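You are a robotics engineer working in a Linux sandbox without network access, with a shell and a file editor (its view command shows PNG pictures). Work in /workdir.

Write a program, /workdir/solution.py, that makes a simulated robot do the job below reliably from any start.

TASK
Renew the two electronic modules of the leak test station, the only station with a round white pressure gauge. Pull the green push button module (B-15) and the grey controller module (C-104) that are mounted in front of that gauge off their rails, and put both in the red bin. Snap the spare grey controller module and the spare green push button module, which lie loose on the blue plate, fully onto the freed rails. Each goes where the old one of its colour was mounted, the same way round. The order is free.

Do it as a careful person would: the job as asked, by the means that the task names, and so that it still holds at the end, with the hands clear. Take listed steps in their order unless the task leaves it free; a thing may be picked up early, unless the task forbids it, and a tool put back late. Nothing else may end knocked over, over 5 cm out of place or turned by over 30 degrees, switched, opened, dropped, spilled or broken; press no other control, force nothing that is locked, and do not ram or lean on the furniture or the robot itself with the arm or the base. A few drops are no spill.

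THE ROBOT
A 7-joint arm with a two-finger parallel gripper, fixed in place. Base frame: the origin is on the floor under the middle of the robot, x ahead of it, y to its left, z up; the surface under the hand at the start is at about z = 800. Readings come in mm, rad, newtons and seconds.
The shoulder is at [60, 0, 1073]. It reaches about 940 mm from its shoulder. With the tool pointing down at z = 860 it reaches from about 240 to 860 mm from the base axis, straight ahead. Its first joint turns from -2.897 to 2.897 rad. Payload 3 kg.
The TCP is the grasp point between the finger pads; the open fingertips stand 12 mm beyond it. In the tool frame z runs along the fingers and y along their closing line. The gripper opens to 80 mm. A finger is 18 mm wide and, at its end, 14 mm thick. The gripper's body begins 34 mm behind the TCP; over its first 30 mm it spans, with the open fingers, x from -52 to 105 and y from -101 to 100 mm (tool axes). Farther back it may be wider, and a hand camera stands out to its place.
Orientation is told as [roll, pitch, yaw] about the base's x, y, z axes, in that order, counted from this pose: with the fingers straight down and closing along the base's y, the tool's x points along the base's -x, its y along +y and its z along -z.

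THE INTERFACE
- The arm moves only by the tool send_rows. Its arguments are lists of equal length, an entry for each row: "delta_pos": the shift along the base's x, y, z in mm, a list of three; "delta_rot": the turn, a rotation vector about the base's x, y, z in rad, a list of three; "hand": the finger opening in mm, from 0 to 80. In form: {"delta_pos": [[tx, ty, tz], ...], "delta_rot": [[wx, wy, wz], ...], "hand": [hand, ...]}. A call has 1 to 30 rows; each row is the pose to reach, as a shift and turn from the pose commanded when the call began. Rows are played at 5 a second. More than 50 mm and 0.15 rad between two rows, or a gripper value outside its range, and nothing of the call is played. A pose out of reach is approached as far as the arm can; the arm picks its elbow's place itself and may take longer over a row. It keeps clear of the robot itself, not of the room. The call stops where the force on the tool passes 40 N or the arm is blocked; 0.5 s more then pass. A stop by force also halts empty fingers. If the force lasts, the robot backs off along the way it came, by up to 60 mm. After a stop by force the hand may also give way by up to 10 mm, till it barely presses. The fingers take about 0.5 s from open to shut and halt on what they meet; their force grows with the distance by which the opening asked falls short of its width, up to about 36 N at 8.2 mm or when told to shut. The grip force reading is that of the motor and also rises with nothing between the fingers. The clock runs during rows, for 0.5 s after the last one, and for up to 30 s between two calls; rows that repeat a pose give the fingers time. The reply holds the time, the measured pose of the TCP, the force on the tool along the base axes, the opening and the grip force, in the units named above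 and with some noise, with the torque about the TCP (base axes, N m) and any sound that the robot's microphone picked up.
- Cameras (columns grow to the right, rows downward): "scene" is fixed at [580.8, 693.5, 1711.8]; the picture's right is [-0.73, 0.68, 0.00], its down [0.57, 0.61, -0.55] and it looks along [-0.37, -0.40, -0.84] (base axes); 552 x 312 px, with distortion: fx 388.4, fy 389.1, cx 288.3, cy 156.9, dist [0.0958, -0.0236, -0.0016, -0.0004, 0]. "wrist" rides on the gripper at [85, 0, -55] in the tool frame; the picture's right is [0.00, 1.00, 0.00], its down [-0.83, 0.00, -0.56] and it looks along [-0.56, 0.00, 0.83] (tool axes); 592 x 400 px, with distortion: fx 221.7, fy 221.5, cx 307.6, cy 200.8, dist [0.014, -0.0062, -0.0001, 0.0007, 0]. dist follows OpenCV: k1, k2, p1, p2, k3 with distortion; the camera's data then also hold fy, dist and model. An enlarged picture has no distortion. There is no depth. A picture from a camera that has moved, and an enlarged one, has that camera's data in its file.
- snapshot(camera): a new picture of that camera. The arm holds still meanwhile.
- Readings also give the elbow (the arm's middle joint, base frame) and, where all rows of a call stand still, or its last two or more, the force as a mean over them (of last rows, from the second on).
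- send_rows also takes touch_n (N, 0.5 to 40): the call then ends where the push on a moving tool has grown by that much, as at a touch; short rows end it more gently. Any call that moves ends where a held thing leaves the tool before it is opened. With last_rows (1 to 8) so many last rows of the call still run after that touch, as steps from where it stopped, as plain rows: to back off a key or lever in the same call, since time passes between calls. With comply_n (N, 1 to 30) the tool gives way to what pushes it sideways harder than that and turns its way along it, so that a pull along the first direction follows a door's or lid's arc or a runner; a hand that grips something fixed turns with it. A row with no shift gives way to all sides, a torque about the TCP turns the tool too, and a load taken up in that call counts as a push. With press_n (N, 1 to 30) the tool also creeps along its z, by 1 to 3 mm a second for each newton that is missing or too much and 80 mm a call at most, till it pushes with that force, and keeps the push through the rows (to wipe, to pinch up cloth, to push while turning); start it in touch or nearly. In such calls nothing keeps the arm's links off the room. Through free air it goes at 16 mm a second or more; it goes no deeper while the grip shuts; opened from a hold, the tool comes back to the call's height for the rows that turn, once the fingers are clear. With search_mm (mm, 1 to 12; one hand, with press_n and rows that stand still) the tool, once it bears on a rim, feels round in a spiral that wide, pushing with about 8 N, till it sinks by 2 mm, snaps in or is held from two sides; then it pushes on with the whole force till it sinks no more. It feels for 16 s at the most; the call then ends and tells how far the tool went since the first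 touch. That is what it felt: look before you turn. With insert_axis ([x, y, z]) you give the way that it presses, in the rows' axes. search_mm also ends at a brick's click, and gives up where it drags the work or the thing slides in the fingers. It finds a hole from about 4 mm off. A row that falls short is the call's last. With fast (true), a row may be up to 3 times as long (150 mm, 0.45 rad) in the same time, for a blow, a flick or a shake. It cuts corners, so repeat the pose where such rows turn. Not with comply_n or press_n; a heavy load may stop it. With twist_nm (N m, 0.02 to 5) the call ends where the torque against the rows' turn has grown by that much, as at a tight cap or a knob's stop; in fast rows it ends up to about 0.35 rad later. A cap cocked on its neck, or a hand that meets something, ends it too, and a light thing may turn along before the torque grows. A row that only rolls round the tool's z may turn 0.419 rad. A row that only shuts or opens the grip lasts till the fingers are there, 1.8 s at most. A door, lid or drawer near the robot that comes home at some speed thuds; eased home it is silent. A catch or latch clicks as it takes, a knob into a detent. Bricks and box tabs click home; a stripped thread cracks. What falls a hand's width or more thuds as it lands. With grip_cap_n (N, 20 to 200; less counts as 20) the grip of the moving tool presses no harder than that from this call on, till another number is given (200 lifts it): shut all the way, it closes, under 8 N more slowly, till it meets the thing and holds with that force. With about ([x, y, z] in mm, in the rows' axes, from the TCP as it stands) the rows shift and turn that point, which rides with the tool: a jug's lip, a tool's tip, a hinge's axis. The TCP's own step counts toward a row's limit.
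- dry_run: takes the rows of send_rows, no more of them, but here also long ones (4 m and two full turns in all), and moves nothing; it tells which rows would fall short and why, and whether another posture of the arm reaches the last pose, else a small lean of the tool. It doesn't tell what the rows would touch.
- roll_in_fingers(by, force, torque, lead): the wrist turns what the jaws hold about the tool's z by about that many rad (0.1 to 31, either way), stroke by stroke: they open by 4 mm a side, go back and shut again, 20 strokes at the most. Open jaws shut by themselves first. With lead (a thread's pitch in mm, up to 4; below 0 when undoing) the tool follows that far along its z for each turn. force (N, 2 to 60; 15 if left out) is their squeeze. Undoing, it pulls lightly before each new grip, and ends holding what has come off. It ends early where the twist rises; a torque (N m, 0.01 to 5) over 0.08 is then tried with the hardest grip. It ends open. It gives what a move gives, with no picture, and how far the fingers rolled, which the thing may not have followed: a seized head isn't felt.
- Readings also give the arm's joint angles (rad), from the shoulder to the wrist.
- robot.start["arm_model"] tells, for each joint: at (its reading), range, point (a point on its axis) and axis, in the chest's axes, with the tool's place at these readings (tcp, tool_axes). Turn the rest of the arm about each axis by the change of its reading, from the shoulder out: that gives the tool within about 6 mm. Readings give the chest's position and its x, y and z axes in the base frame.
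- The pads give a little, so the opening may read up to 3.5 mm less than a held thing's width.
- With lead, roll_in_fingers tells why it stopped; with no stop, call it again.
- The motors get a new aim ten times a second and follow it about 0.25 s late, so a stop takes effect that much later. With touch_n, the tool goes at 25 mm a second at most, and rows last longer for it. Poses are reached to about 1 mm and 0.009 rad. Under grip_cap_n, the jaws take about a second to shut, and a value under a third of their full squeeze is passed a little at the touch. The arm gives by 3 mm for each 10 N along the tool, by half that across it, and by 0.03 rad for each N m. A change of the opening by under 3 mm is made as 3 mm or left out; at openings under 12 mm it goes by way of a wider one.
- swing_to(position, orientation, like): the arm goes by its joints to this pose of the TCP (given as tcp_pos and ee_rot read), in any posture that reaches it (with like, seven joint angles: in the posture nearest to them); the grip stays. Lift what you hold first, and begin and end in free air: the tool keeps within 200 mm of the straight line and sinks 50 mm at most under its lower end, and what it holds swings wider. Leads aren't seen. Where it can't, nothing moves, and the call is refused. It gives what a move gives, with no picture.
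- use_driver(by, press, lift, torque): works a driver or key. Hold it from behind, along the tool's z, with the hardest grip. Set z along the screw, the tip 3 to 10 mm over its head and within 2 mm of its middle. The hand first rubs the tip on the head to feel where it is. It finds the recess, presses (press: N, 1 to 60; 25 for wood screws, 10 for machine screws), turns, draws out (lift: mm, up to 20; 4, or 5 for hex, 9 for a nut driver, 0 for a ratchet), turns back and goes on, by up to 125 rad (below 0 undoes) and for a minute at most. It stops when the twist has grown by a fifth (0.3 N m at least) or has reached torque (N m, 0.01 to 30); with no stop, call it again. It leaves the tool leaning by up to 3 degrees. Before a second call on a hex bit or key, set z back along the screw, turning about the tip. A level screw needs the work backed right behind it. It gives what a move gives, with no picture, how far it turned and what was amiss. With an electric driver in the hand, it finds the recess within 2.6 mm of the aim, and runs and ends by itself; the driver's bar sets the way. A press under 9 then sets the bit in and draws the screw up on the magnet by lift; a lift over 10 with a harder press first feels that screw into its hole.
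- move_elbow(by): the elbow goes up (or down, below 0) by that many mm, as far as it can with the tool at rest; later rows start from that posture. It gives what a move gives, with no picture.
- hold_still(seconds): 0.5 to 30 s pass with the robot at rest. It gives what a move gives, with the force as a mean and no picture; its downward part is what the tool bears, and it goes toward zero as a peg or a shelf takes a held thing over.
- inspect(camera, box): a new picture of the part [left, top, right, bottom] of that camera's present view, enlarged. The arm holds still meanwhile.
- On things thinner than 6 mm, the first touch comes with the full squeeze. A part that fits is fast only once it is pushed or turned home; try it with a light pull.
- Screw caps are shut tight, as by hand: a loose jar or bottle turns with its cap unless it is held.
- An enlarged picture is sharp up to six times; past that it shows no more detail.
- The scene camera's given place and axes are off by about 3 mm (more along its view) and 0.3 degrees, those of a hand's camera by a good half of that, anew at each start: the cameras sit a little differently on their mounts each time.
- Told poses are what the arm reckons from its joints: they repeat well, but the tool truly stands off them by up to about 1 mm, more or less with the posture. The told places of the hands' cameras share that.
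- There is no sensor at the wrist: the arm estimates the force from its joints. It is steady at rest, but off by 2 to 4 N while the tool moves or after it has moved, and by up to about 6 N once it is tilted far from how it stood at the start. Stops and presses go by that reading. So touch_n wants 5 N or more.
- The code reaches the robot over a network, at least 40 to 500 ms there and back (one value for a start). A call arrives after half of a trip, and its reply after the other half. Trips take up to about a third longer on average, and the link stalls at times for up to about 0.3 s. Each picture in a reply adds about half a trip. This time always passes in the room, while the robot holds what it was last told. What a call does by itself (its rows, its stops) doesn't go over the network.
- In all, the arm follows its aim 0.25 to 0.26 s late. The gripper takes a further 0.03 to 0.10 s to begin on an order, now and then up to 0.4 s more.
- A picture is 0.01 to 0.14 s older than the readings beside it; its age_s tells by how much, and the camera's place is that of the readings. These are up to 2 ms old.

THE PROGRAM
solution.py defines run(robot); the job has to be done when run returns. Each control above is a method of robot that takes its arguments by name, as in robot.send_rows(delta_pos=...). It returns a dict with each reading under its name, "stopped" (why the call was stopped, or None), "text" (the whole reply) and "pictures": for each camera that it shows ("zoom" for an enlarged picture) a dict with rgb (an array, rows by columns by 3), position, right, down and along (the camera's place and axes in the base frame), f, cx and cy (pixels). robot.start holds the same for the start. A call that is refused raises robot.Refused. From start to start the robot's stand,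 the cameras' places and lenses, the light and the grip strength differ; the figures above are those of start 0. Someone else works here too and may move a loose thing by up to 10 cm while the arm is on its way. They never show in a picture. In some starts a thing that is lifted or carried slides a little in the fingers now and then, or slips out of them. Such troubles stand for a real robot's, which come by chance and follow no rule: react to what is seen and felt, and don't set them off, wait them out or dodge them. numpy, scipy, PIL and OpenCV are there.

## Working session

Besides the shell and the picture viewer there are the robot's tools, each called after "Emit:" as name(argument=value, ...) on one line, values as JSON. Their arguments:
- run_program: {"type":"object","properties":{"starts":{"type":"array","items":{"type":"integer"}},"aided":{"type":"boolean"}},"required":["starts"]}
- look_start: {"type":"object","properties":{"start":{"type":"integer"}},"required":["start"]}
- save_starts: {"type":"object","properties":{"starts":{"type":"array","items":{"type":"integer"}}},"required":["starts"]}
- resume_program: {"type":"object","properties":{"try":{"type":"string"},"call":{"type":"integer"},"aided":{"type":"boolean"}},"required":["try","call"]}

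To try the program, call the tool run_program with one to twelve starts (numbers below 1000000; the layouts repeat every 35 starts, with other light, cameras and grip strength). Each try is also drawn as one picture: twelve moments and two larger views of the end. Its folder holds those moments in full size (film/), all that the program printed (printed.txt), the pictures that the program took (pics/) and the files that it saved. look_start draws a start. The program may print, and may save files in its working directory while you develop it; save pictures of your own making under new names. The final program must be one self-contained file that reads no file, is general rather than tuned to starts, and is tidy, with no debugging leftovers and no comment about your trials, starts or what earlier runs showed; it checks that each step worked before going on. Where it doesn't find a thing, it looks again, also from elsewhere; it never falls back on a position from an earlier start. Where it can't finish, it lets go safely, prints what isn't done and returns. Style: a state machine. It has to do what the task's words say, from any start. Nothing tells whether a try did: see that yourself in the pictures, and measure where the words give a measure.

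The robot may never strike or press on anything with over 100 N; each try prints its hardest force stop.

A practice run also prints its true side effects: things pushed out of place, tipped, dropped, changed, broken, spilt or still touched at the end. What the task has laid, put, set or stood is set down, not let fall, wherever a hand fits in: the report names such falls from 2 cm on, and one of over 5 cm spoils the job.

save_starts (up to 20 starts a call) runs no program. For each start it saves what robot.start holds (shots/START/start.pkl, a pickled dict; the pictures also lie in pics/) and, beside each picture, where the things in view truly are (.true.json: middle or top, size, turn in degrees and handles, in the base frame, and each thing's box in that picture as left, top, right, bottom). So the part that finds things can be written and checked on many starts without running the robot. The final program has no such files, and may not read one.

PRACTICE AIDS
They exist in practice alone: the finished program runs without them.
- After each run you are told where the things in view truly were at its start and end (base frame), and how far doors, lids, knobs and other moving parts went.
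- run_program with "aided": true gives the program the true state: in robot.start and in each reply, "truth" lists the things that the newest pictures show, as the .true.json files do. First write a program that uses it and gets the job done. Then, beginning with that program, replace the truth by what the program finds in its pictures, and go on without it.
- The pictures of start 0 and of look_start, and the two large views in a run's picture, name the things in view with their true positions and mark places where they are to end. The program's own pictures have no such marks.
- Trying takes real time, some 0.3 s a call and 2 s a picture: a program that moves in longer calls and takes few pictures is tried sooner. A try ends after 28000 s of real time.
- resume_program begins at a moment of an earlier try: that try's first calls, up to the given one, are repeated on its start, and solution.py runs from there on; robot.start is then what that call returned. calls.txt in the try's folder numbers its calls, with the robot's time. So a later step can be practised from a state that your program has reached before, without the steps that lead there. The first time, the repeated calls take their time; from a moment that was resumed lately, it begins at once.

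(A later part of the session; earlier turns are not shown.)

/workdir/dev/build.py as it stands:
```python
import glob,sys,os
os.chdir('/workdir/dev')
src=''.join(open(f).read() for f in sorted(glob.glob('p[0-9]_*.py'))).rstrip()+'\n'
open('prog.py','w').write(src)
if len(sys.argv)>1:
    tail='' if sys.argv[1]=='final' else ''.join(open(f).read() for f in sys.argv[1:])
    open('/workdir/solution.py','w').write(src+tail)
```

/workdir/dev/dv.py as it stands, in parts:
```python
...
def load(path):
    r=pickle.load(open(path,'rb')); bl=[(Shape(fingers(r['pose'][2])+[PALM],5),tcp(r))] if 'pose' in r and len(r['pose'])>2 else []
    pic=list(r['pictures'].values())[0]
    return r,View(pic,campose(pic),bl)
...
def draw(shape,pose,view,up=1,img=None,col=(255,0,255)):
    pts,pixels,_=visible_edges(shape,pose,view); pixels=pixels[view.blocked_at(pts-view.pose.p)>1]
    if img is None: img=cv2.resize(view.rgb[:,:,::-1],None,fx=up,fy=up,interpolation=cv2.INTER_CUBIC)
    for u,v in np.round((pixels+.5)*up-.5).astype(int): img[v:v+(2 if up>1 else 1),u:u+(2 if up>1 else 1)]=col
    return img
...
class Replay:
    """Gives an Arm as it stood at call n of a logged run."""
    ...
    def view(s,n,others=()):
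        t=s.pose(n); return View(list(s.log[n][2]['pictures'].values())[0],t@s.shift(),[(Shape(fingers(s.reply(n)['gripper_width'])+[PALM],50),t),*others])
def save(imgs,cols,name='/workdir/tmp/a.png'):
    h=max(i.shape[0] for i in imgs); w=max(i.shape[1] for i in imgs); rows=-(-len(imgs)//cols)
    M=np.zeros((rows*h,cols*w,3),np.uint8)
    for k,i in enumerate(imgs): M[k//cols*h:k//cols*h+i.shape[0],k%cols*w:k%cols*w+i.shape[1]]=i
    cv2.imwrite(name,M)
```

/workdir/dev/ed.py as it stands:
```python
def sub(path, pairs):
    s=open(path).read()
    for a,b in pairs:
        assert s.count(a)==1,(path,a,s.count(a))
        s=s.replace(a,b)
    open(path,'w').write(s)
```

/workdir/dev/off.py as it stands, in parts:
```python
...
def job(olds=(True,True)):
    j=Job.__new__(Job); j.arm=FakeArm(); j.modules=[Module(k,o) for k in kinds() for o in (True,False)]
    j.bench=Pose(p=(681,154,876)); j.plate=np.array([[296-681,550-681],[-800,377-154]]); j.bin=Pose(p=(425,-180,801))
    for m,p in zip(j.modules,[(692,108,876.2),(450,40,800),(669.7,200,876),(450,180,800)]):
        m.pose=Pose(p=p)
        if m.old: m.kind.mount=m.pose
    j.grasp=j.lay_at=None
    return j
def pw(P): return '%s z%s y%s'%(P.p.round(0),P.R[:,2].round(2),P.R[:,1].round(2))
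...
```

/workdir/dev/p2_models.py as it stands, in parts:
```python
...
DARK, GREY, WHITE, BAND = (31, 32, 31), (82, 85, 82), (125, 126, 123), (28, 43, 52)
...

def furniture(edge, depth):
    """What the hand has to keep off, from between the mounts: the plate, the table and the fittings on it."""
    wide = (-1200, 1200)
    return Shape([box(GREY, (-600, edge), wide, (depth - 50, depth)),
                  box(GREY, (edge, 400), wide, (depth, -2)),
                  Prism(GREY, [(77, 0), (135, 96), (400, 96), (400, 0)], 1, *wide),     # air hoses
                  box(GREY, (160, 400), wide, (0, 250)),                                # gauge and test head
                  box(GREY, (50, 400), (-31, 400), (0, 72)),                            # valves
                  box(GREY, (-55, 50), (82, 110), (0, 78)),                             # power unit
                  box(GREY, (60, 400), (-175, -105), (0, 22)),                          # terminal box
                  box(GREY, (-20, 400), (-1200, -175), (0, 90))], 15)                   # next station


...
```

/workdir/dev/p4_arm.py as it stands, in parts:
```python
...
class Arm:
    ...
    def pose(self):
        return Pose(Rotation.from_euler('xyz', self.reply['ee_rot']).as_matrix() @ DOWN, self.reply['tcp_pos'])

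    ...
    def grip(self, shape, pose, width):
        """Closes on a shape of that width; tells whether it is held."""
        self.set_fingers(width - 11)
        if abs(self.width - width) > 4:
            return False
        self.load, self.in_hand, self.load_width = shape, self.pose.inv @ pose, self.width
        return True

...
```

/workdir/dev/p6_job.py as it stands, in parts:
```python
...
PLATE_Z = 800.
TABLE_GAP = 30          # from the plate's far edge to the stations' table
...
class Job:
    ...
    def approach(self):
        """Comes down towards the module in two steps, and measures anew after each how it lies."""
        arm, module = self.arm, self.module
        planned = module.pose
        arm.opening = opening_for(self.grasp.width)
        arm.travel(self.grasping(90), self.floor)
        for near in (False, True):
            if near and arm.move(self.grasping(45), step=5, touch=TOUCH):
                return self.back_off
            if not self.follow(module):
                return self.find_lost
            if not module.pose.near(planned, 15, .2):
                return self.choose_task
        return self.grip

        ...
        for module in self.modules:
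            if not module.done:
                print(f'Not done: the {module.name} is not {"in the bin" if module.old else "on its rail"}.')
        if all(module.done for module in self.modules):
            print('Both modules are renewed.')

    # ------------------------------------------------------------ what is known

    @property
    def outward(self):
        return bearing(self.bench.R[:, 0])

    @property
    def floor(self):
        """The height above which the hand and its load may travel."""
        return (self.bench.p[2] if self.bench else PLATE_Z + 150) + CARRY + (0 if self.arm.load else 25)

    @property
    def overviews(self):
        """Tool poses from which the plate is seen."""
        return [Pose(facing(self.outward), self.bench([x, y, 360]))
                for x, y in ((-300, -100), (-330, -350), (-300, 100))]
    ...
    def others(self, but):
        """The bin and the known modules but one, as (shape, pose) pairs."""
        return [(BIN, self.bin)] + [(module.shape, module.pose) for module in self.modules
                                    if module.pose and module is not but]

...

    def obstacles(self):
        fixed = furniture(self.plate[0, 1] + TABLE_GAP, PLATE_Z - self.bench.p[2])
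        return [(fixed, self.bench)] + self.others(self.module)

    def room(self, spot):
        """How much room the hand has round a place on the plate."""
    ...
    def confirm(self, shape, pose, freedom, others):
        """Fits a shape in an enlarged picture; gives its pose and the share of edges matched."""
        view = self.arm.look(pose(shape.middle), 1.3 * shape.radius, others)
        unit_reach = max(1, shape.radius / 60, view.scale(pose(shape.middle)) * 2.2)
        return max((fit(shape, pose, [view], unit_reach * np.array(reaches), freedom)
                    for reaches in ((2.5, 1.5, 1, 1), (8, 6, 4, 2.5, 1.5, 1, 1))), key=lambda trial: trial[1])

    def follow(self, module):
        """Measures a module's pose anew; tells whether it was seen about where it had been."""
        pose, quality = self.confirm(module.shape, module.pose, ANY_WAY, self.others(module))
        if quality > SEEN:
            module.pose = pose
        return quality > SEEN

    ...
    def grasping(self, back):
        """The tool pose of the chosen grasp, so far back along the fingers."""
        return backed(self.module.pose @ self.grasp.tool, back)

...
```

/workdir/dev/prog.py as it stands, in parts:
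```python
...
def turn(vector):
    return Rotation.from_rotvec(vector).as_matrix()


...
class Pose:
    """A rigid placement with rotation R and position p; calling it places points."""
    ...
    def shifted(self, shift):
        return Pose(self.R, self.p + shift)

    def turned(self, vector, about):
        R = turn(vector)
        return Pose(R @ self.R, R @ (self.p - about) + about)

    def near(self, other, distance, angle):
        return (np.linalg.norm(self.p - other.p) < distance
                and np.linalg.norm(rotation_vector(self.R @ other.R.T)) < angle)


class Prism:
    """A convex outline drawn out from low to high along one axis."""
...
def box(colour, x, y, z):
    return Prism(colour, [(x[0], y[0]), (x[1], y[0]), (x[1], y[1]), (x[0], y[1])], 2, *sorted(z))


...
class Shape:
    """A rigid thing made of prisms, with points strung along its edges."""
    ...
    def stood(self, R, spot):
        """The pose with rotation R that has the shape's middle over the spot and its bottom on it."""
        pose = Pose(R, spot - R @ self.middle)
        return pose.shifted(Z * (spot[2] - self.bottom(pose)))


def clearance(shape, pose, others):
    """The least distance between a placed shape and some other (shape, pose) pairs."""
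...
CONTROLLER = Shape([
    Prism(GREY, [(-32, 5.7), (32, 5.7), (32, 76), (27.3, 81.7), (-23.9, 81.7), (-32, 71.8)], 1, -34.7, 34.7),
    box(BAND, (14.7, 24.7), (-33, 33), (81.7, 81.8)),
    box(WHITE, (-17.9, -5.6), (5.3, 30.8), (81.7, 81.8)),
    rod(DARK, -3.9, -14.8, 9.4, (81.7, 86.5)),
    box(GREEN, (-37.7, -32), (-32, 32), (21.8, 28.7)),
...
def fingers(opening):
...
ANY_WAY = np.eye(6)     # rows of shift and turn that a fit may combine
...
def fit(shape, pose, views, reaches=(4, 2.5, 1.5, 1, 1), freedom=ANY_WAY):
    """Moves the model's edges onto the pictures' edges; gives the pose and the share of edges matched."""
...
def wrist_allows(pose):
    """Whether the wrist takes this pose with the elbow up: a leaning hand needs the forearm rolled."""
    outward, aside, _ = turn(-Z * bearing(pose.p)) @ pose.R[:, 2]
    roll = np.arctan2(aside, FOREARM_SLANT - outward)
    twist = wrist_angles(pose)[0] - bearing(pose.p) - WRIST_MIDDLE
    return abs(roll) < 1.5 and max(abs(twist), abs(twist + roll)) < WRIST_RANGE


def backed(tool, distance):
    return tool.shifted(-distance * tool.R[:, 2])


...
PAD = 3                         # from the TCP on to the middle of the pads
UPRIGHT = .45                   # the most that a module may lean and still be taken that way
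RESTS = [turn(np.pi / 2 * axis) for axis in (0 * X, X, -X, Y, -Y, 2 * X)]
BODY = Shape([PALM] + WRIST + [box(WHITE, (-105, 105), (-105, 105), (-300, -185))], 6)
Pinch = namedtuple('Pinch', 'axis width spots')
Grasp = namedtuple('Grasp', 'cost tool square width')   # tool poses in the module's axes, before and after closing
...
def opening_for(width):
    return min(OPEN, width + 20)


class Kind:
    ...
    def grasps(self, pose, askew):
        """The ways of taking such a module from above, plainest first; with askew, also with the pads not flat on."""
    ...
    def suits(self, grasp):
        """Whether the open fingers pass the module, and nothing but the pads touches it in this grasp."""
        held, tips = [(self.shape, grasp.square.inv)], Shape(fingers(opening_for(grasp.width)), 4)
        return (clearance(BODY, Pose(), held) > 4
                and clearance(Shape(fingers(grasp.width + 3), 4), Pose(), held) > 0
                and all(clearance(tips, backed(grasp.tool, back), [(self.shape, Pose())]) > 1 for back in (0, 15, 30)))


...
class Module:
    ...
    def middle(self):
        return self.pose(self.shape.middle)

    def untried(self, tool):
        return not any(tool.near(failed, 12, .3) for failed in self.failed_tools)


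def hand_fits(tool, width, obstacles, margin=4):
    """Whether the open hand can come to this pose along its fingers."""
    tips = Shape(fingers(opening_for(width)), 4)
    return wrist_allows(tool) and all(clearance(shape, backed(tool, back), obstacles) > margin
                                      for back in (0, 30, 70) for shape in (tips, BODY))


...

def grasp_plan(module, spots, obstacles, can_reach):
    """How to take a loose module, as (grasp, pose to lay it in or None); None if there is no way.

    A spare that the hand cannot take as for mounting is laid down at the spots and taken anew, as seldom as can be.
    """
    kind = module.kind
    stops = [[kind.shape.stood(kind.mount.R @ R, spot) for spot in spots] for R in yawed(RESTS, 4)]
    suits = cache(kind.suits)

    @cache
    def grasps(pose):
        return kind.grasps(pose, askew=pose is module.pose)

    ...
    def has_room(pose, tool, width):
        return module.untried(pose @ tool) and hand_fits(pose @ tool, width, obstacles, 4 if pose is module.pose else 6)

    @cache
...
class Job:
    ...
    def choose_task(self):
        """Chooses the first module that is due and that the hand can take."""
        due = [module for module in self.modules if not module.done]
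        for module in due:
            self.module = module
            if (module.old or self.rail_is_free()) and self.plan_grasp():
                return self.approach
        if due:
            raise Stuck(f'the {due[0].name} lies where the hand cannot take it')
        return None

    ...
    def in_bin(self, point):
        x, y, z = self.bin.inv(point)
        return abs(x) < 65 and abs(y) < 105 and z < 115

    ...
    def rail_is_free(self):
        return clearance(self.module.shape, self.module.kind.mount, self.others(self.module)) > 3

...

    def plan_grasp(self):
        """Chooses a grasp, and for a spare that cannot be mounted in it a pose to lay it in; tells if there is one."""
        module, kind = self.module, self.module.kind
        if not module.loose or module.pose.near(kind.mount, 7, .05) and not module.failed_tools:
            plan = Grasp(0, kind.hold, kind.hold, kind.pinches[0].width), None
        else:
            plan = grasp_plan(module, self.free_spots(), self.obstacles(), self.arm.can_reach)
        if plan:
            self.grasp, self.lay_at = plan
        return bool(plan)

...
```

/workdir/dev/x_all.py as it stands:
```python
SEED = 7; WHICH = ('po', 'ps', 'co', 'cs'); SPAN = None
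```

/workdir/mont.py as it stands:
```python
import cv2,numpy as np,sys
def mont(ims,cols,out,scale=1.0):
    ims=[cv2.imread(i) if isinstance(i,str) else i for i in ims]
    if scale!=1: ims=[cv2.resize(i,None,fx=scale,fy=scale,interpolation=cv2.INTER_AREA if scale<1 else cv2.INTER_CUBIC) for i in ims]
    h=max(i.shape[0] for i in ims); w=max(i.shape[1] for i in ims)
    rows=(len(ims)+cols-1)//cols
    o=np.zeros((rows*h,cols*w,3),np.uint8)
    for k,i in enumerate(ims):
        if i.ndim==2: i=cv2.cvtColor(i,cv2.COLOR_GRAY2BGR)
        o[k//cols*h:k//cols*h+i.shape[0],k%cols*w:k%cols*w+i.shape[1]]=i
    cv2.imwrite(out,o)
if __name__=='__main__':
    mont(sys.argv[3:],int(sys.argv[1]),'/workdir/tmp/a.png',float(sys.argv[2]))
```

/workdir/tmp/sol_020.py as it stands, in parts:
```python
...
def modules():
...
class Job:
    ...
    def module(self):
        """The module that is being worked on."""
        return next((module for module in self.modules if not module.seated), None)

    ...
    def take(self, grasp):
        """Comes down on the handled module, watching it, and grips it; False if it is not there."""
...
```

```bash
cd /workdir/dev && cat dv.py; awk '/^#430 .* approach/{f=1} f' ../runs/034_start29/trace.txt | head -14 | cut -c1-160; awk '/^#459 .* approach/{f=1} f' ../runs/034_start29/trace.txt | head -6 | cut -c1-160; python3 - <<'EOF'
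import pickle
log = pickle.load(open('../runs/034_start27/log.pkl','rb'))
for n in range(147, 300):
    name, kw, r = log[n]
    if name == 'send_rows' and r['gripper_force'] > 5: print(n, kw['hand'][-1], r['gripper_width'], r['gripper_force'])
for n in (159, 161, 164, 166):
    print(n, log[n][0], [t for t in log[n][2].get('truth', []) if 'controller module' in str(t)])
EOF
```

```text
import pickle,glob,sys,time,json,os
sys.path.insert(0,'/workdir')
os.system('python3 /workdir/dev/build.py')
from prog import *
from mont import mont
np.set_printoptions(linewidth=200,suppress=True)
NAME={'B':'push button module','C':'controller module','bin':'reject bin'}
S={'B':BUTTON_MODULE,'C':CONTROLLER,'bin':BIN}
def campose(p): return Pose(np.c_[p['right'],p['down'],p['along']],p['position'])
def tcp(r): return Pose(r['pose'][1],r['pose'][0])
def load(path):
    r=pickle.load(open(path,'rb')); bl=[(Shape(fingers(r['pose'][2])+[PALM],5),tcp(r))] if 'pose' in r and len(r['pose'])>2 else []
    pic=list(r['pictures'].values())[0]
    return r,View(pic,campose(pic),bl)
def true_pose(t,k):
    R=turn(Z*np.radians(t['yaw']+(180 if k=='bin' else 90))); c=np.array(t['centre'],float)
    return Pose(R,c-R@{'B':[0,0,24.7],'C':[-2.9,0,40.8],'bin':[0,0,62.3]}[k])
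def nearest(r,k,p):
    return min([t for t in r['truth'] if t['name']==NAME[k]],key=lambda t:np.linalg.norm(np.array(t['centre'])-p))
def draw(shape,pose,view,up=1,img=None,col=(255,0,255)):
    pts,pixels,_=visible_edges(shape,pose,view); pixels=pixels[view.blocked_at(pts-view.pose.p)>1]
    if img is None: img=cv2.resize(view.rgb[:,:,::-1],None,fx=up,fy=up,interpolation=cv2.INTER_CUBIC)
    for u,v in np.round((pixels+.5)*up-.5).astype(int): img[v:v+(2 if up>1 else 1),u:u+(2 if up>1 else 1)]=col
    return img
def err(T,P,sh):
    d=T.inv@P; return (d(sh.middle)-sh.middle).round(1),np.degrees(rotation_vector(d.R)).round(1)
class Replay:
    """Gives an Arm as it stood at call n of a logged run."""
    def __init__(s,run): s.log=pickle.load(open('/workdir/runs/%s/log.pkl'%run,'rb')); s.start=s.log[0][2]
    def reply(s,n): return next(r for nm,kw,r in s.log[n::-1] if 'tcp_pos' in r)
    def pose(s,n):
        r=s.reply(n); return Pose(Rotation.from_euler('xyz',r['ee_rot']).as_matrix()@DOWN,r['tcp_pos'])
    def shift(s):
        if not hasattr(s,'_sh'):
            n=next(i for i,l in enumerate(s.log) if l[0]=='snapshot')
            class R: start=s.start; snapshot=staticmethod(lambda **k:s.log[n][2])
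            a=Arm(R); a.reply=s.reply(n); a.calibrate(); s._sh=a.camera.pose
        return s._sh
    def view(s,n,others=()):
        t=s.pose(n); return View(list(s.log[n][2]['pictures'].values())[0],t@s.shift(),[(Shape(fingers(s.reply(n)['gripper_width'])+[PALM],50),t),*others])
def save(imgs,cols,name='/workdir/tmp/a.png'):
    h=max(i.shape[0] for i in imgs); w=max(i.shape[1] for i in imgs); rows=-(-len(imgs)//cols)
    M=np.zeros((rows*h,cols*w,3),np.uint8)
    for k,i in enumerate(imgs): M[k//cols*h:k//cols*h+i.shape[0],k%cols*w:k%cols*w+i.shape[1]]=i
    cv2.imwrite(name,M)
#430 1175.2 approach cs
  #433 confirm [539.  110.6 834.5] up[ 0 10  0] x[ 1 10  0] q0.60 0s
  #435 confirm [539.1 110.8 834.6] up[ 0 10  0] x[ 1 10  0] q0.50 0s
#435 1202.1 find_lost cs
  #441 confirm [ 425.  -179.7  862.2] up[ 0  0 10] x[10  0  0] q0.60 0s
    #445 elbow 0.473 0.471
  #448 examine [596.7  18.2 944.7] -> None 34s
    #450 elbow 0.623 0.623
    #453 elbow 0.464 0.464
  #454 examine [535.2 110.5 843.7] -> [538.7 111.1 833. ] up[ 0 10  0] x[ 1 10  0] 13s
#454 1281.3 choose_task cs
  #459 plan_grasp cs w64 c0.06 tool [540.8 113.5 855. ] up[  0   0 -10] x[10 -1  0] lay [438.7 134.  835.2] up[ 0 10  0] x[10  0  0] 2s
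#459 1281.3 approach cs
    #462 elbow 0.469 0.469
#459 1281.3 approach cs
    #462 elbow 0.469 0.469
  #463 confirm [539.4 110.5 834.7] up[ 0 10  0] x[ 1 10  0] q0.58 0s
  #465 confirm [539.  110.8 834.4] up[ 0 10  0] x[ 1 10  0] q0.50 0s
#465 1309.2 find_lost cs
    #471 elbow 0.522 0.319
172 58.5 74.2 28.9
190 58.5 74.5 28.9
209 53.0 69.8 29.3
227 53.0 70.0 29.4
244 58.5 74.5 29.4
262 58.5 74.5 29.3
280 58.5 74.3 28.9
298 58.5 74.5 28.7
159 inspect [{'name': 'controller module', 'centre': [518.0, 236.0, 849.0], 'size': [70.0, 70.0, 82.0], 'yaw': -52.0, 'tilt': 164, 'foot_top_z': [800.0, 897.0]}, {'name': 'controller module', 'centre': [435.0, 183.0, 841.0], 'size': [70.0, 70.0, 82.0], 'yaw': -79.0, 'tilt': 0, 'foot_top_z': [800.0, 881.0]}]
161 inspect [{'name': 'controller module', 'centre': [518.0, 236.0, 849.0], 'size': [70.0, 70.0, 82.0], 'yaw': -52.0, 'tilt': 164, 'foot_top_z': [800.0, 897.0]}, {'name': 'controller module', 'centre': [435.0, 183.0, 841.0], 'size': [70.0, 70.0, 82.0], 'yaw': -79.0, 'tilt': 0, 'foot_top_z': [800.0, 881.0]}]
164 inspect [{'name': 'controller module', 'centre': [518.0, 236.0, 849.0], 'size': [70.0, 70.0, 82.0], 'yaw': -52.0, 'tilt': 164, 'foot_top_z': [800.0, 897.0]}, {'name': 'controller module', 'centre': [435.0, 183.0, 841.0], 'size': [70.0, 70.0, 82.0], 'yaw': -79.0, 'tilt': 0, 'foot_top_z': [800.0, 881.0]}]
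166 inspect [{'name': 'controller module', 'centre': [518.0, 236.0, 849.0], 'size': [70.0, 70.0, 82.0], 'yaw': -52.0, 'tilt': 164, 'foot_top_z': [800.0, 897.0]}, {'name': 'controller module', 'centre': [435.0, 183.0, 841.0], 'size': [70.0, 70.0, 82.0], 'yaw': -79.0, 'tilt': 0, 'foot_top_z': [800.0, 881.0]}]
```

```bash
cd /workdir/dev && cat > t31.py <<'EOF'
from dv import *
import pickle
imgs = []
for run, ns, key in (('034_start27', (159, 161, 164, 166), (166, 'grip')), ('034_start29', (433, 435), (430, 'approach'))):
    rp = Replay(run); st = pickle.load(open('/workdir/runs/%s/states.pkl' % run, 'rb'))[key]
    P = Pose(*st['mods'][st['cur']][0])
    for n in ns:
        v = rp.view(n); p, q = fit(CONTROLLER, P, [v], (2.5, 1.5, 1, 1)); print(run, n, q)
        imgs.append(draw(CONTROLLER, p, v))
save(imgs, 3)
EOF
python3 t31.py
```

```text
034_start27 159 0.6159692611377934
034_start27 161 0.7188804348301461
034_start27 164 0.7199075194912731
034_start27 166 0.7200969730305038
034_start29 433 0.592331778984748
034_start29 435 0.5021335274888805
```

View /workdir/tmp/a.png

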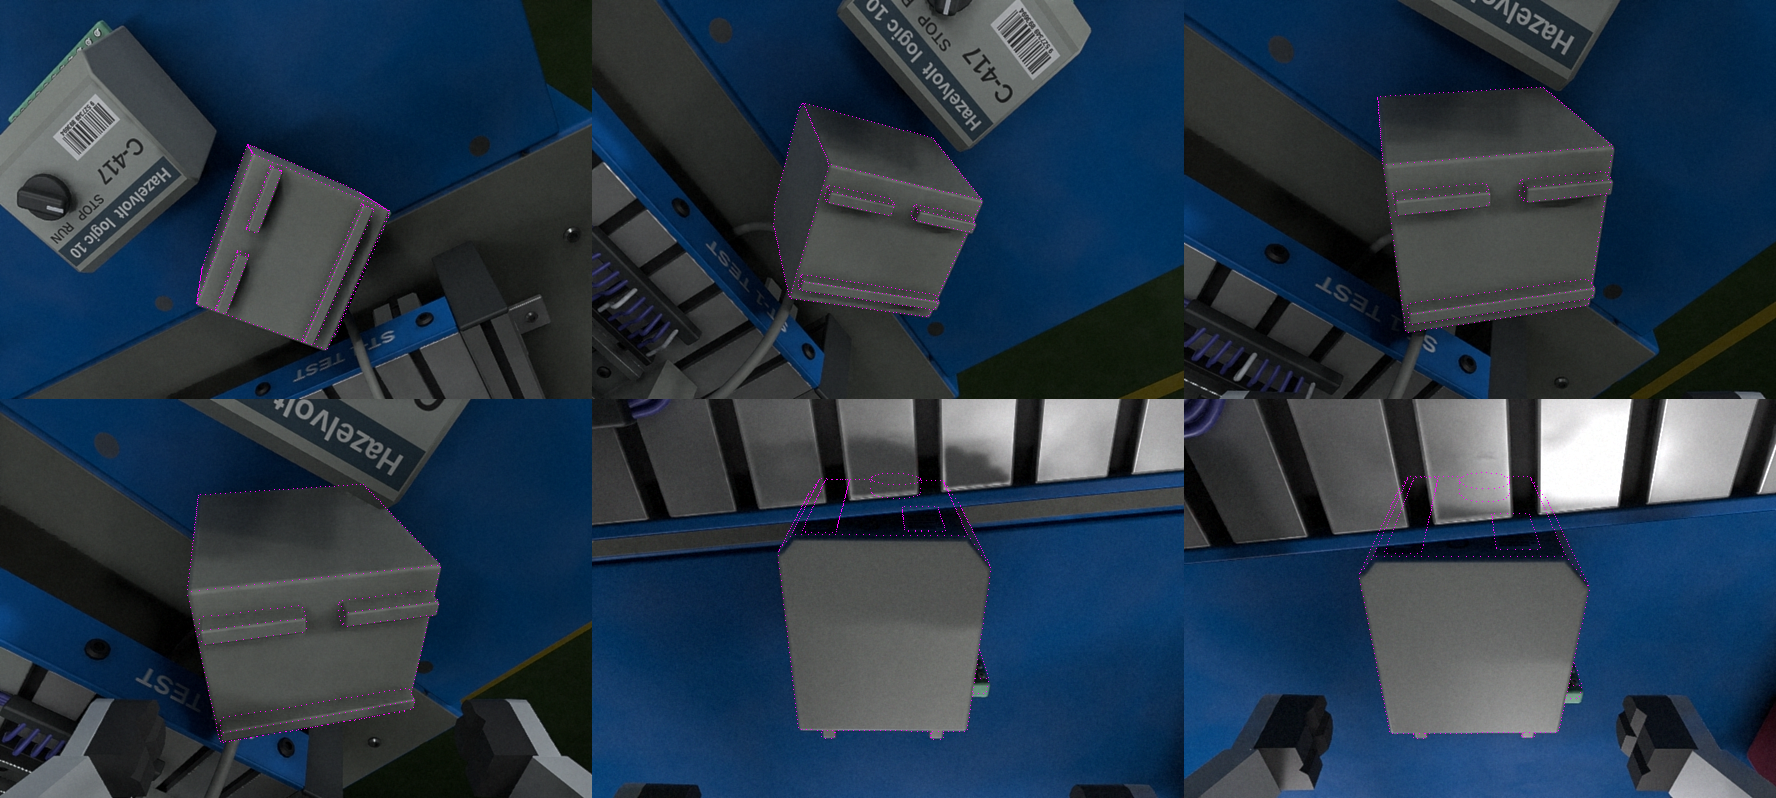

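```bash
cd /workdir/dev && cat off.py t22.py ed.py
```

```text
# offline planning harness: a Job in the frame of start 2 with a dummy arm
from dv import *
class FakeArm:
    load=None
    def can_reach(s,*g): return all(np.linalg.norm(p.p-[60,0,1073])<900 for p in g)
def job(olds=(True,True)):
    j=Job.__new__(Job); j.arm=FakeArm(); j.modules=[Module(k,o) for k in kinds() for o in (True,False)]
    j.bench=Pose(p=(681,154,876)); j.plate=np.array([[296-681,550-681],[-800,377-154]]); j.bin=Pose(p=(425,-180,801))
    for m,p in zip(j.modules,[(692,108,876.2),(450,40,800),(669.7,200,876),(450,180,800)]):
        m.pose=Pose(p=p)
        if m.old: m.kind.mount=m.pose
    j.grasp=j.lay_at=None
    return j
def pw(P): return '%s z%s y%s'%(P.p.round(0),P.R[:,2].round(2),P.R[:,1].round(2))
def show(j):
    t=time.time()
    try: st=j.choose_task()
    except Stuck as e: print('  STUCK',e,'%.0fs'%(time.time()-t)); return None
    m=j.module
    if st==j.approach: print('  take',m.name,'w',j.grasp.width,'c%.2f'%j.grasp.cost,pw(j.grasping(0)),('lay up%s at %s'%(j.lay_at.R[2].round(1),j.lay_at(m.shape.middle).round(0)) if j.lay_at else ''),'%.0fs'%(time.time()-t))
    else: print('  push',m.name,pw(j.push.tool),j.push.shift.round(0),'%.0fs'%(time.time()-t))
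    return st
from off import *
rng=np.random.default_rng(int(sys.argv[1]))
for it in range(int(sys.argv[2])):
    j=job(); k=rng.choice([1,3]); m=j.modules[k]; j.module=m; m.loose=True
    for i,o in enumerate(j.modules):
        if i<k: o.done=True; o.pose=o.kind.mount if not o.old else Pose(p=(425,-140-80*(o.shape is CONTROLLER),805))
    for o in j.modules[k+1:]: o.done=True
    while True:
        R=turn(Z*rng.normal(0,.7))@RESTS[rng.choice(6,p=[.1,.15,.15,.15,.15,.3])]
        m.pose=m.shape.stood(R,np.array([rng.uniform(380,545),rng.uniform(-30,200),800.]))
        if clearance(m.shape,m.pose.shifted(Z*3),j.obstacles())>0 and not j.in_bin(m.middle): break
    print(m.name[:9],m.middle.round(0),R[2].round(0),R[:,0].round(1),np.round(j.free_spots())[:,:2].astype(int).tolist())
    for n in range(7):
        if not show(j) or not j.lay_at: break
        m.pose=j.lay_at
    sys.stdout.flush()
def sub(path, pairs):
    s=open(path).read()
    for a,b in pairs:
        assert s.count(a)==1,(path,a,s.count(a))
        s=s.replace(a,b)
    open(path,'w').write(s)
```

```bash
cd /workdir/dev && cp -r /workdir/dev /workdir/dev_bak_034 && python3 - <<'EOF'
from ed import sub
sub('p2_models.py', [('''def furniture(edge, depth):
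    """What the hand has to keep off, from between the mounts: the plate, the table and the fittings on it."""
    wide = (-1200, 1200)
    return Shape([box(GREY, (-600, edge), wide, (depth - 50, depth)),
                  box(GREY, (edge, 400), wide, (depth, -2)),
                  Prism(GREY, [(77, 0), (135, 96), (400, 96), (400, 0)], 1, *wide),     # air hoses
                  box(GREY, (160, 400), wide, (0, 250)),                                # gauge and test head
                  box(GREY, (50, 400), (-31, 400), (0, 72)),                            # valves
                  box(GREY, (-55, 50), (82, 110), (0, 78)),                             # power unit
                  box(GREY, (60, 400), (-175, -105), (0, 22)),                          # terminal box
                  box(GREY, (-20, 400), (-1200, -175), (0, 90))], 15)                   # next station
''', '''# Room that the station's fittings take up, from between the mounts and in the mounts' axes.
WIDE = (-1200, 1200)
FITTINGS = Shape([
    Prism(GREY, [(77, 0), (135, 96), (400, 96), (400, 0)], 1, *WIDE),       # air hoses
    box(GREY, (160, 400), WIDE, (0, 250)),                                  # gauge and test head
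    box(GREY, (50, 400), (-31, 400), (0, 72)),                              # valves
    box(GREY, (-55, 50), (82, 110), (0, 78)),                               # power unit
    box(GREY, (60, 400), (-175, -105), (0, 22)),                            # terminal box
    box(GREY, (-20, 400), (-1200, -175), (0, 90))], spacing=15)             # next station


def slab(x, z):
    """A long stretch of furniture."""
    return Shape([box(GREY, x, WIDE, z)], spacing=15)
''')])
sub('p4_arm.py', [('''        if abs(self.width - width) > 4:
            return False
        self.load, self.in_hand, self.load_width = shape, self.pose.inv @ pose, self.width
''', '''        if not width - 4 < self.width < width + 7:
            return False
        self.load, self.in_hand, self.load_width = shape, self.pose.inv @ pose, min(self.width, width)
''')])
sub('p6_job.py', [('''    def obstacles(self):
        fixed = furniture(self.plate[0, 1] + TABLE_GAP, PLATE_Z - self.bench.p[2])
        return [(fixed, self.bench)] + self.others(self.module)
''', '''    def obstacles(self):
        depth = PLATE_Z - self.bench.p[2]
        fixed = [FITTINGS, self.table, slab((-600, 0), (depth - 50, depth))]
        return [(shape, self.bench) for shape in fixed] + self.others(self.module)
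'''),
('''    @property
    def overviews(self):''', '''    @property
    def table(self):
        return slab((self.plate[0, 1] + TABLE_GAP, 400), (PLATE_Z - self.bench.p[2], -2))

    @property
    def overviews(self):'''),
('''        pose, quality = self.confirm(module.shape, module.pose, ANY_WAY, self.others(module))
''', '''        pose, quality = self.confirm(module.shape, module.pose, ANY_WAY, [(self.table, self.bench), *self.others(module)])
'''),
('''            if not self.follow(module):
                return self.find_lost
            if not module.pose.near(planned''', '''            if not self.follow(module):
                module.failed_tools.append(self.grasping(0))
                return self.find_lost
            if not module.pose.near(planned''')])
EOF
cat > t32.py <<'EOF'
from off import *
# map of where an upright old button module can be taken
j = job(); m = j.modules[0]; j.module = m; m.loose = True
yaw = np.radians(float(sys.argv[1]))
print('yaw', sys.argv[1]); print('     ' + ' '.join('%3d' % x for x in range(470, 546, 10)))
for y in range(120, -101, -20):
    s = ''
    for x in range(470, 546, 10):
        m.pose = m.shape.stood(turn(Z * yaw), np.array([x, y, 800.]))
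        if clearance(m.shape, m.pose.shifted(Z * 3), j.obstacles()) < 0: s += '    '; continue
        s += '  . ' if grasp_plan(m, [], j.obstacles(), j.arm.can_reach) else '  X '
    print('%4d' % y, s, flush=True)
EOF
(timeout 550 python3 t32.py -10 > /tmp/o1 & timeout 550 python3 t32.py -35 > /tmp/o2; wait); cat /tmp/o1 /tmp/o2
```

```text
yaw -10
     470 480 490 500 510 520 530 540
 120                           .     
 100                           .     
  80                           .     
  60                           .     
  40                           .     
  20                           .     
   0                           .     
 -20                       .   .     
 -40                                 
 -60                                 
 -80                                 
-100                                 
yaw -35
     470 480 490 500 510 520 530 540
 120                   .   X         
 100                                 
  80                                 
  60                                 
  40                                 
  20                                 
   0                                 
 -20                       X         
 -40                                 
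 -60                                 
 -80                                 
-100                                 
```

```bash
cd /workdir/dev && cat > t33.py <<'EOF'
from off import *
j = job(); m = j.modules[0]; j.module = m; m.loose = True
for o in j.modules[1:]: o.pose = o.kind.mount if not o.old else Pose(p=(425, -130, 805))
j.modules[1].pose = Pose(p=(692,108,876.2))
m.pose = m.shape.stood(turn(Z * np.radians(-20)), np.array([504.7, -8.1, 800.]))
res = []
obs = j.obstacles()
for g in m.kind.grasps(m.pose, True):
    tool = m.pose @ g.tool
    if not wrist_allows(tool): continue
    tips = Shape(fingers(opening_for(g.width)), 4)
    c = [min(clearance(s, backed(tool, b), [o]) for b in (0, 30, 70) for s in (tips, BODY)) for o in obs[:4]]
    res.append((min(c), g, c))
res.sort(key=lambda r: -r[0])
n = 0
for c, g, cs in res[:200]:
    if m.kind.suits(g):
        print('%.1f' % c, np.round(cs, 1), g.width, pw(m.pose @ g.tool)); n += 1
        if n > 12: break
EOF
timeout 550 python3 t33.py
```

```text
2.8 [30.   2.8  8.4  6.8] 71 [501. -17. 828.] z[ 0.17 -0.06 -0.98] y[-0.92  0.34 -0.18]
1.9 [30.   1.9  6.4  5.8] 71 [495. -32. 826.] z[ 0.17 -0.06 -0.98] y[-0.92  0.34 -0.18]
0.9 [30.   0.9  5.4  1.2] 71 [500. -21. 826.] z[ 0.22  0.09 -0.97] y[-0.91  0.36 -0.18]
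0.8 [30.   0.8  6.4  6. ] 71 [500. -20. 826.] z[ 0.17 -0.06 -0.98] y[-0.92  0.34 -0.18]
0.1 [30.   0.1  6.4  7.2] 71 [504.  -8. 826.] z[ 0.17 -0.06 -0.98] y[-0.92  0.34 -0.18]
-0.8 [30.  -0.8  6.4  1.8] 71 [509.   4. 826.] z[ 0.17 -0.06 -0.98] y[-0.92  0.34 -0.18]
-0.8 [30.  -0.6  5.4 -0.8] 71 [504.  -8. 826.] z[ 0.22  0.09 -0.97] y[-0.91  0.36 -0.18]
-1.3 [30.  -1.3  5.4  0.3] 71 [508.   4. 826.] z[ 0.22  0.09 -0.97] y[-0.91  0.36 -0.18]
-1.6 [19.4 -0.5 30.  -1.6] 71.5 [528. -17. 848.] z[-0.3   0.11 -0.95] y[0.34 0.94 0.  ]
-1.6 [19.4 -0.5 30.  -1.6] 71.5 [528. -17. 848.] z[-0.3   0.11 -0.95] y[0.34 0.94 0.  ]
-2.1 [30.  -2.1  5.4  6.2] 71 [495. -32. 826.] z[ 0.11 -0.21 -0.97] y[-0.93  0.31 -0.18]
-3.2 [30.  -3.2  5.4  3. ] 71 [504.  -7. 826.] z[ 0.11 -0.21 -0.97] y[-0.93  0.31 -0.18]
-3.2 [30.  -3.2  5.4  7. ] 71 [500. -20. 826.] z[ 0.11 -0.21 -0.97] y[-0.93  0.31 -0.18]
```

```bash
cd /workdir/dev && python3 - <<'EOF'
from ed import sub
sub('p5_plan.py', [('''def grasp_plan(module, spots, obstacles, can_reach):
    """How to take a loose module, as (grasp, pose to lay it in or None); None if there is no way.
''', '''def grasp_plan(module, spots, obstacles, can_reach, margin):
    """How to take a loose module, as (grasp, pose to lay it in or None); None if there is no way.
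'''),
('''        return module.untried(pose @ tool) and hand_fits(pose @ tool, width, obstacles, 4 if pose is module.pose else 6)
''', '''        return (module.untried(pose @ tool)
                and hand_fits(pose @ tool, width, obstacles, margin if pose is module.pose else MARGIN + 2))
'''),
('def hand_fits(tool, width, obstacles, margin=4):', 'def hand_fits(tool, width, obstacles, margin=MARGIN):'),
('''UPRIGHT = .45                   # the most that a module may lean and still be taken that way
''', '''UPRIGHT = .45                   # the most that a module may lean and still be taken that way
MARGIN = 4                      # room that the hand keeps to other things
''')])
sub('p6_job.py', [('''        """Chooses the first module that is due and that the hand can take."""
        due = [module for module in self.modules if not module.done]
        for module in due:
            self.module = module
            if (module.old or self.rail_is_free()) and self.plan_grasp():
''', '''        """Chooses the first module that is due and that the hand can take, if need be with no room to spare."""
        due = [module for module in self.modules if not module.done]
        for margin, module in itertools.product((MARGIN, 0), due):
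            self.module = module
            if (module.old or self.rail_is_free()) and self.plan_grasp(margin):
'''),
('def plan_grasp(self):', 'def plan_grasp(self, margin):'),
('self.obstacles(), self.arm.can_reach)', 'self.obstacles(), self.arm.can_reach, margin)')])
EOF
cat > t34.py <<'EOF'
from off import *
# best clearance of any first grasp, for modules lying near the table edge or the bin
rng = np.random.default_rng(int(sys.argv[1])); t0 = time.time()
import prog
while time.time() - t0 < 500:
    j = job(); k = rng.choice([0, 0, 1, 2]); m = j.modules[k]; j.module = m; m.loose = True
    for i, o in enumerate(j.modules):
        if i < k: o.done = True; o.pose = o.kind.mount if not o.old else Pose(p=(425, -140, 805))
    for _ in range(1000):
        R = turn(Z * rng.normal(-.4 * m.old, .5)) @ RESTS[rng.choice(6, p=[.4, .08, .08, .12, .12, .2])]
        m.pose = m.shape.stood(R, np.array([rng.uniform(490, 545), rng.uniform(-100, 120), 800.]))
        if clearance(m.shape, m.pose.shifted(Z * 3), j.obstacles()) > 0 and not j.in_bin(m.middle): break
    obs = j.obstacles(); out = []
    gs = m.kind.grasps(m.pose, True)
    big = [Grasp(g.cost, g.square.turned(r * g.square.R[:, 0], g.square(PAD * Z)), g.square, g.width) for g in m.kind.grasps(m.pose, False) for r in (-.26, .26)]
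    for margin, G in ((4, gs), (0, gs), (0, big)):
        ok = any(hand_fits(m.pose @ g.tool, g.width, obs, margin) and m.kind.suits(g) for g in G)
        out.append(ok)
        if ok: break
    print(m.name[:12], m.middle.round(0), R[2].round(0), R[:, 0].round(1), len(out) if ok else 'STUCK', flush=True)
EOF
(timeout 560 python3 t34.py 1 > /tmp/o1 & timeout 560 python3 t34.py 2 > /tmp/o2; wait); cat /tmp/o1 /tmp/o2 | awk '{print $1, $2, $NF}' | sort | uniq -c; grep -h STUCK /tmp/o1 /tmp/o2 | head -40
```

```text
     90 old controll 1
      4 old controll 2
      3 old controll STUCK
    144 old push 1
     11 old push 2
      1 old push 3
     28 old push STUCK
     63 spare push 1
     14 spare push 2
      1 spare push 3
      5 spare push STUCK
old push but [536. -38. 836.] [1. 0. 0.] [ 0. -0.  1.] STUCK
old push but [522. 114. 825.] [0. 0. 1.] [ 0.7 -0.7  0. ] STUCK
old push but [532. -21. 825.] [ 0.  0. -1.] [ 1.  -0.1  0. ] STUCK
old push but [540. -96. 825.] [0. 0. 1.] [ 1.  -0.1  0. ] STUCK
old push but [532.  56. 825.] [ 0.  0. -1.] [1.  0.3 0. ] STUCK
spare push b [538. -70. 843.] [0. 1. 0.] [0.7 0.7 0. ] STUCK
old push but [520. -19. 825.] [0. 0. 1.] [ 1.  -0.3  0. ] STUCK
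old push but [537. -68. 836.] [1. 0. 0.] [ 0. -0.  1.] STUCK
old push but [534.   2. 825.] [ 0.  0. -1.] [1.  0.1 0. ] STUCK
old push but [527. -30. 843.] [ 0. -1.  0.] [ 1.  -0.3  0. ] STUCK
spare push b [530.  14. 825.] [ 0.  0. -1.] [ 1.  -0.3  0. ] STUCK
old push but [533. -96. 836.] [1. 0. 0.] [0. 0. 1.] STUCK
old push but [528.  31. 825.] [ 0.  0. -1.] [ 1. -0.  0.] STUCK
old push but [527.  -2. 836.] [1. 0. 0.] [ 0. -0.  1.] STUCK
old push but [536. -72. 843.] [0. 1. 0.] [ 0.9 -0.5  0. ] STUCK
old push but [533. -60. 836.] [1. 0. 0.] [ 0. -0.  1.] STUCK
old push but [541. -63. 843.] [ 0. -1.  0.] [ 0.8 -0.6  0. ] STUCK
old push but [545.  13. 836.] [1. 0. 0.] [ 0. -0.  1.] STUCK
old push but [536. -25. 836.] [1. 0. 0.] [ 0. -0.  1.] STUCK
old push but [531.  27. 825.] [ 0.  0. -1.] [ 1.  -0.1  0. ] STUCK
old push but [531. 107. 825.] [ 0.  0. -1.] [ 1.  -0.2  0. ] STUCK
old controll [535. -74. 835.] [0. 1. 0.] [ 1.  -0.3  0. ] STUCK
old push but [539. -47. 836.] [1. 0. 0.] [ 0. -0.  1.] STUCK
spare push b [540. -41. 836.] [1. 0. 0.] [ 0. -0.  1.] STUCK
old push but [525. -15. 825.] [0. 0. 1.] [ 0.8 -0.6  0. ] STUCK
spare push b [528. -65. 836.] [1. 0. 0.] [0. 0. 1.] STUCK
old push but [518. 116. 825.] [0. 0. 1.] [ 0.5 -0.9  0. ] STUCK
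spare push b [541. -59. 843.] [ 0. -1.  0.] [ 0.7 -0.7  0. ] STUCK
old controll [528.  13. 835.] [0. 1. 0.] [1.  0.1 0. ] STUCK
old push but [541.  85. 825.] [ 0.  0. -1.] [1. 0. 0.] STUCK
old push but [528. -66. 836.] [1. 0. 0.] [ 0. -0.  1.] STUCK
old push but [535. -66. 825.] [0. 0. 1.] [1. 0. 0.] STUCK
old push but [521. 116. 825.] [0. 0. 1.] [ 0.8 -0.6  0. ] STUCK
old push but [530. -80. 836.] [1. 0. 0.] [0. 0. 1.] STUCK
old push but [528.  21. 825.] [ 0.  0. -1.] [ 1. -0.  0.] STUCK
old controll [535.  98. 835.] [ 0. -1.  0.] [1. 0. 0.] STUCK
```

```bash
cd /workdir/dev && python3 - <<'EOF'
from ed import sub
sub('p6_job.py', [('''        pose, quality = self.confirm(module.shape, module.pose, ANY_WAY, [(self.table, self.bench), *self.others(module)])
''', '''        blockers = [(self.table, self.bench), *self.others(module)]
        pose, quality = self.confirm(module.shape, module.pose, ANY_WAY, blockers)
''')])
EOF
python3 build.py x_log.py x_drop.py x_all.py; awk 'length>120' prog.py ../prog.py 2>/dev/null | head
```

```text
(no output)
```

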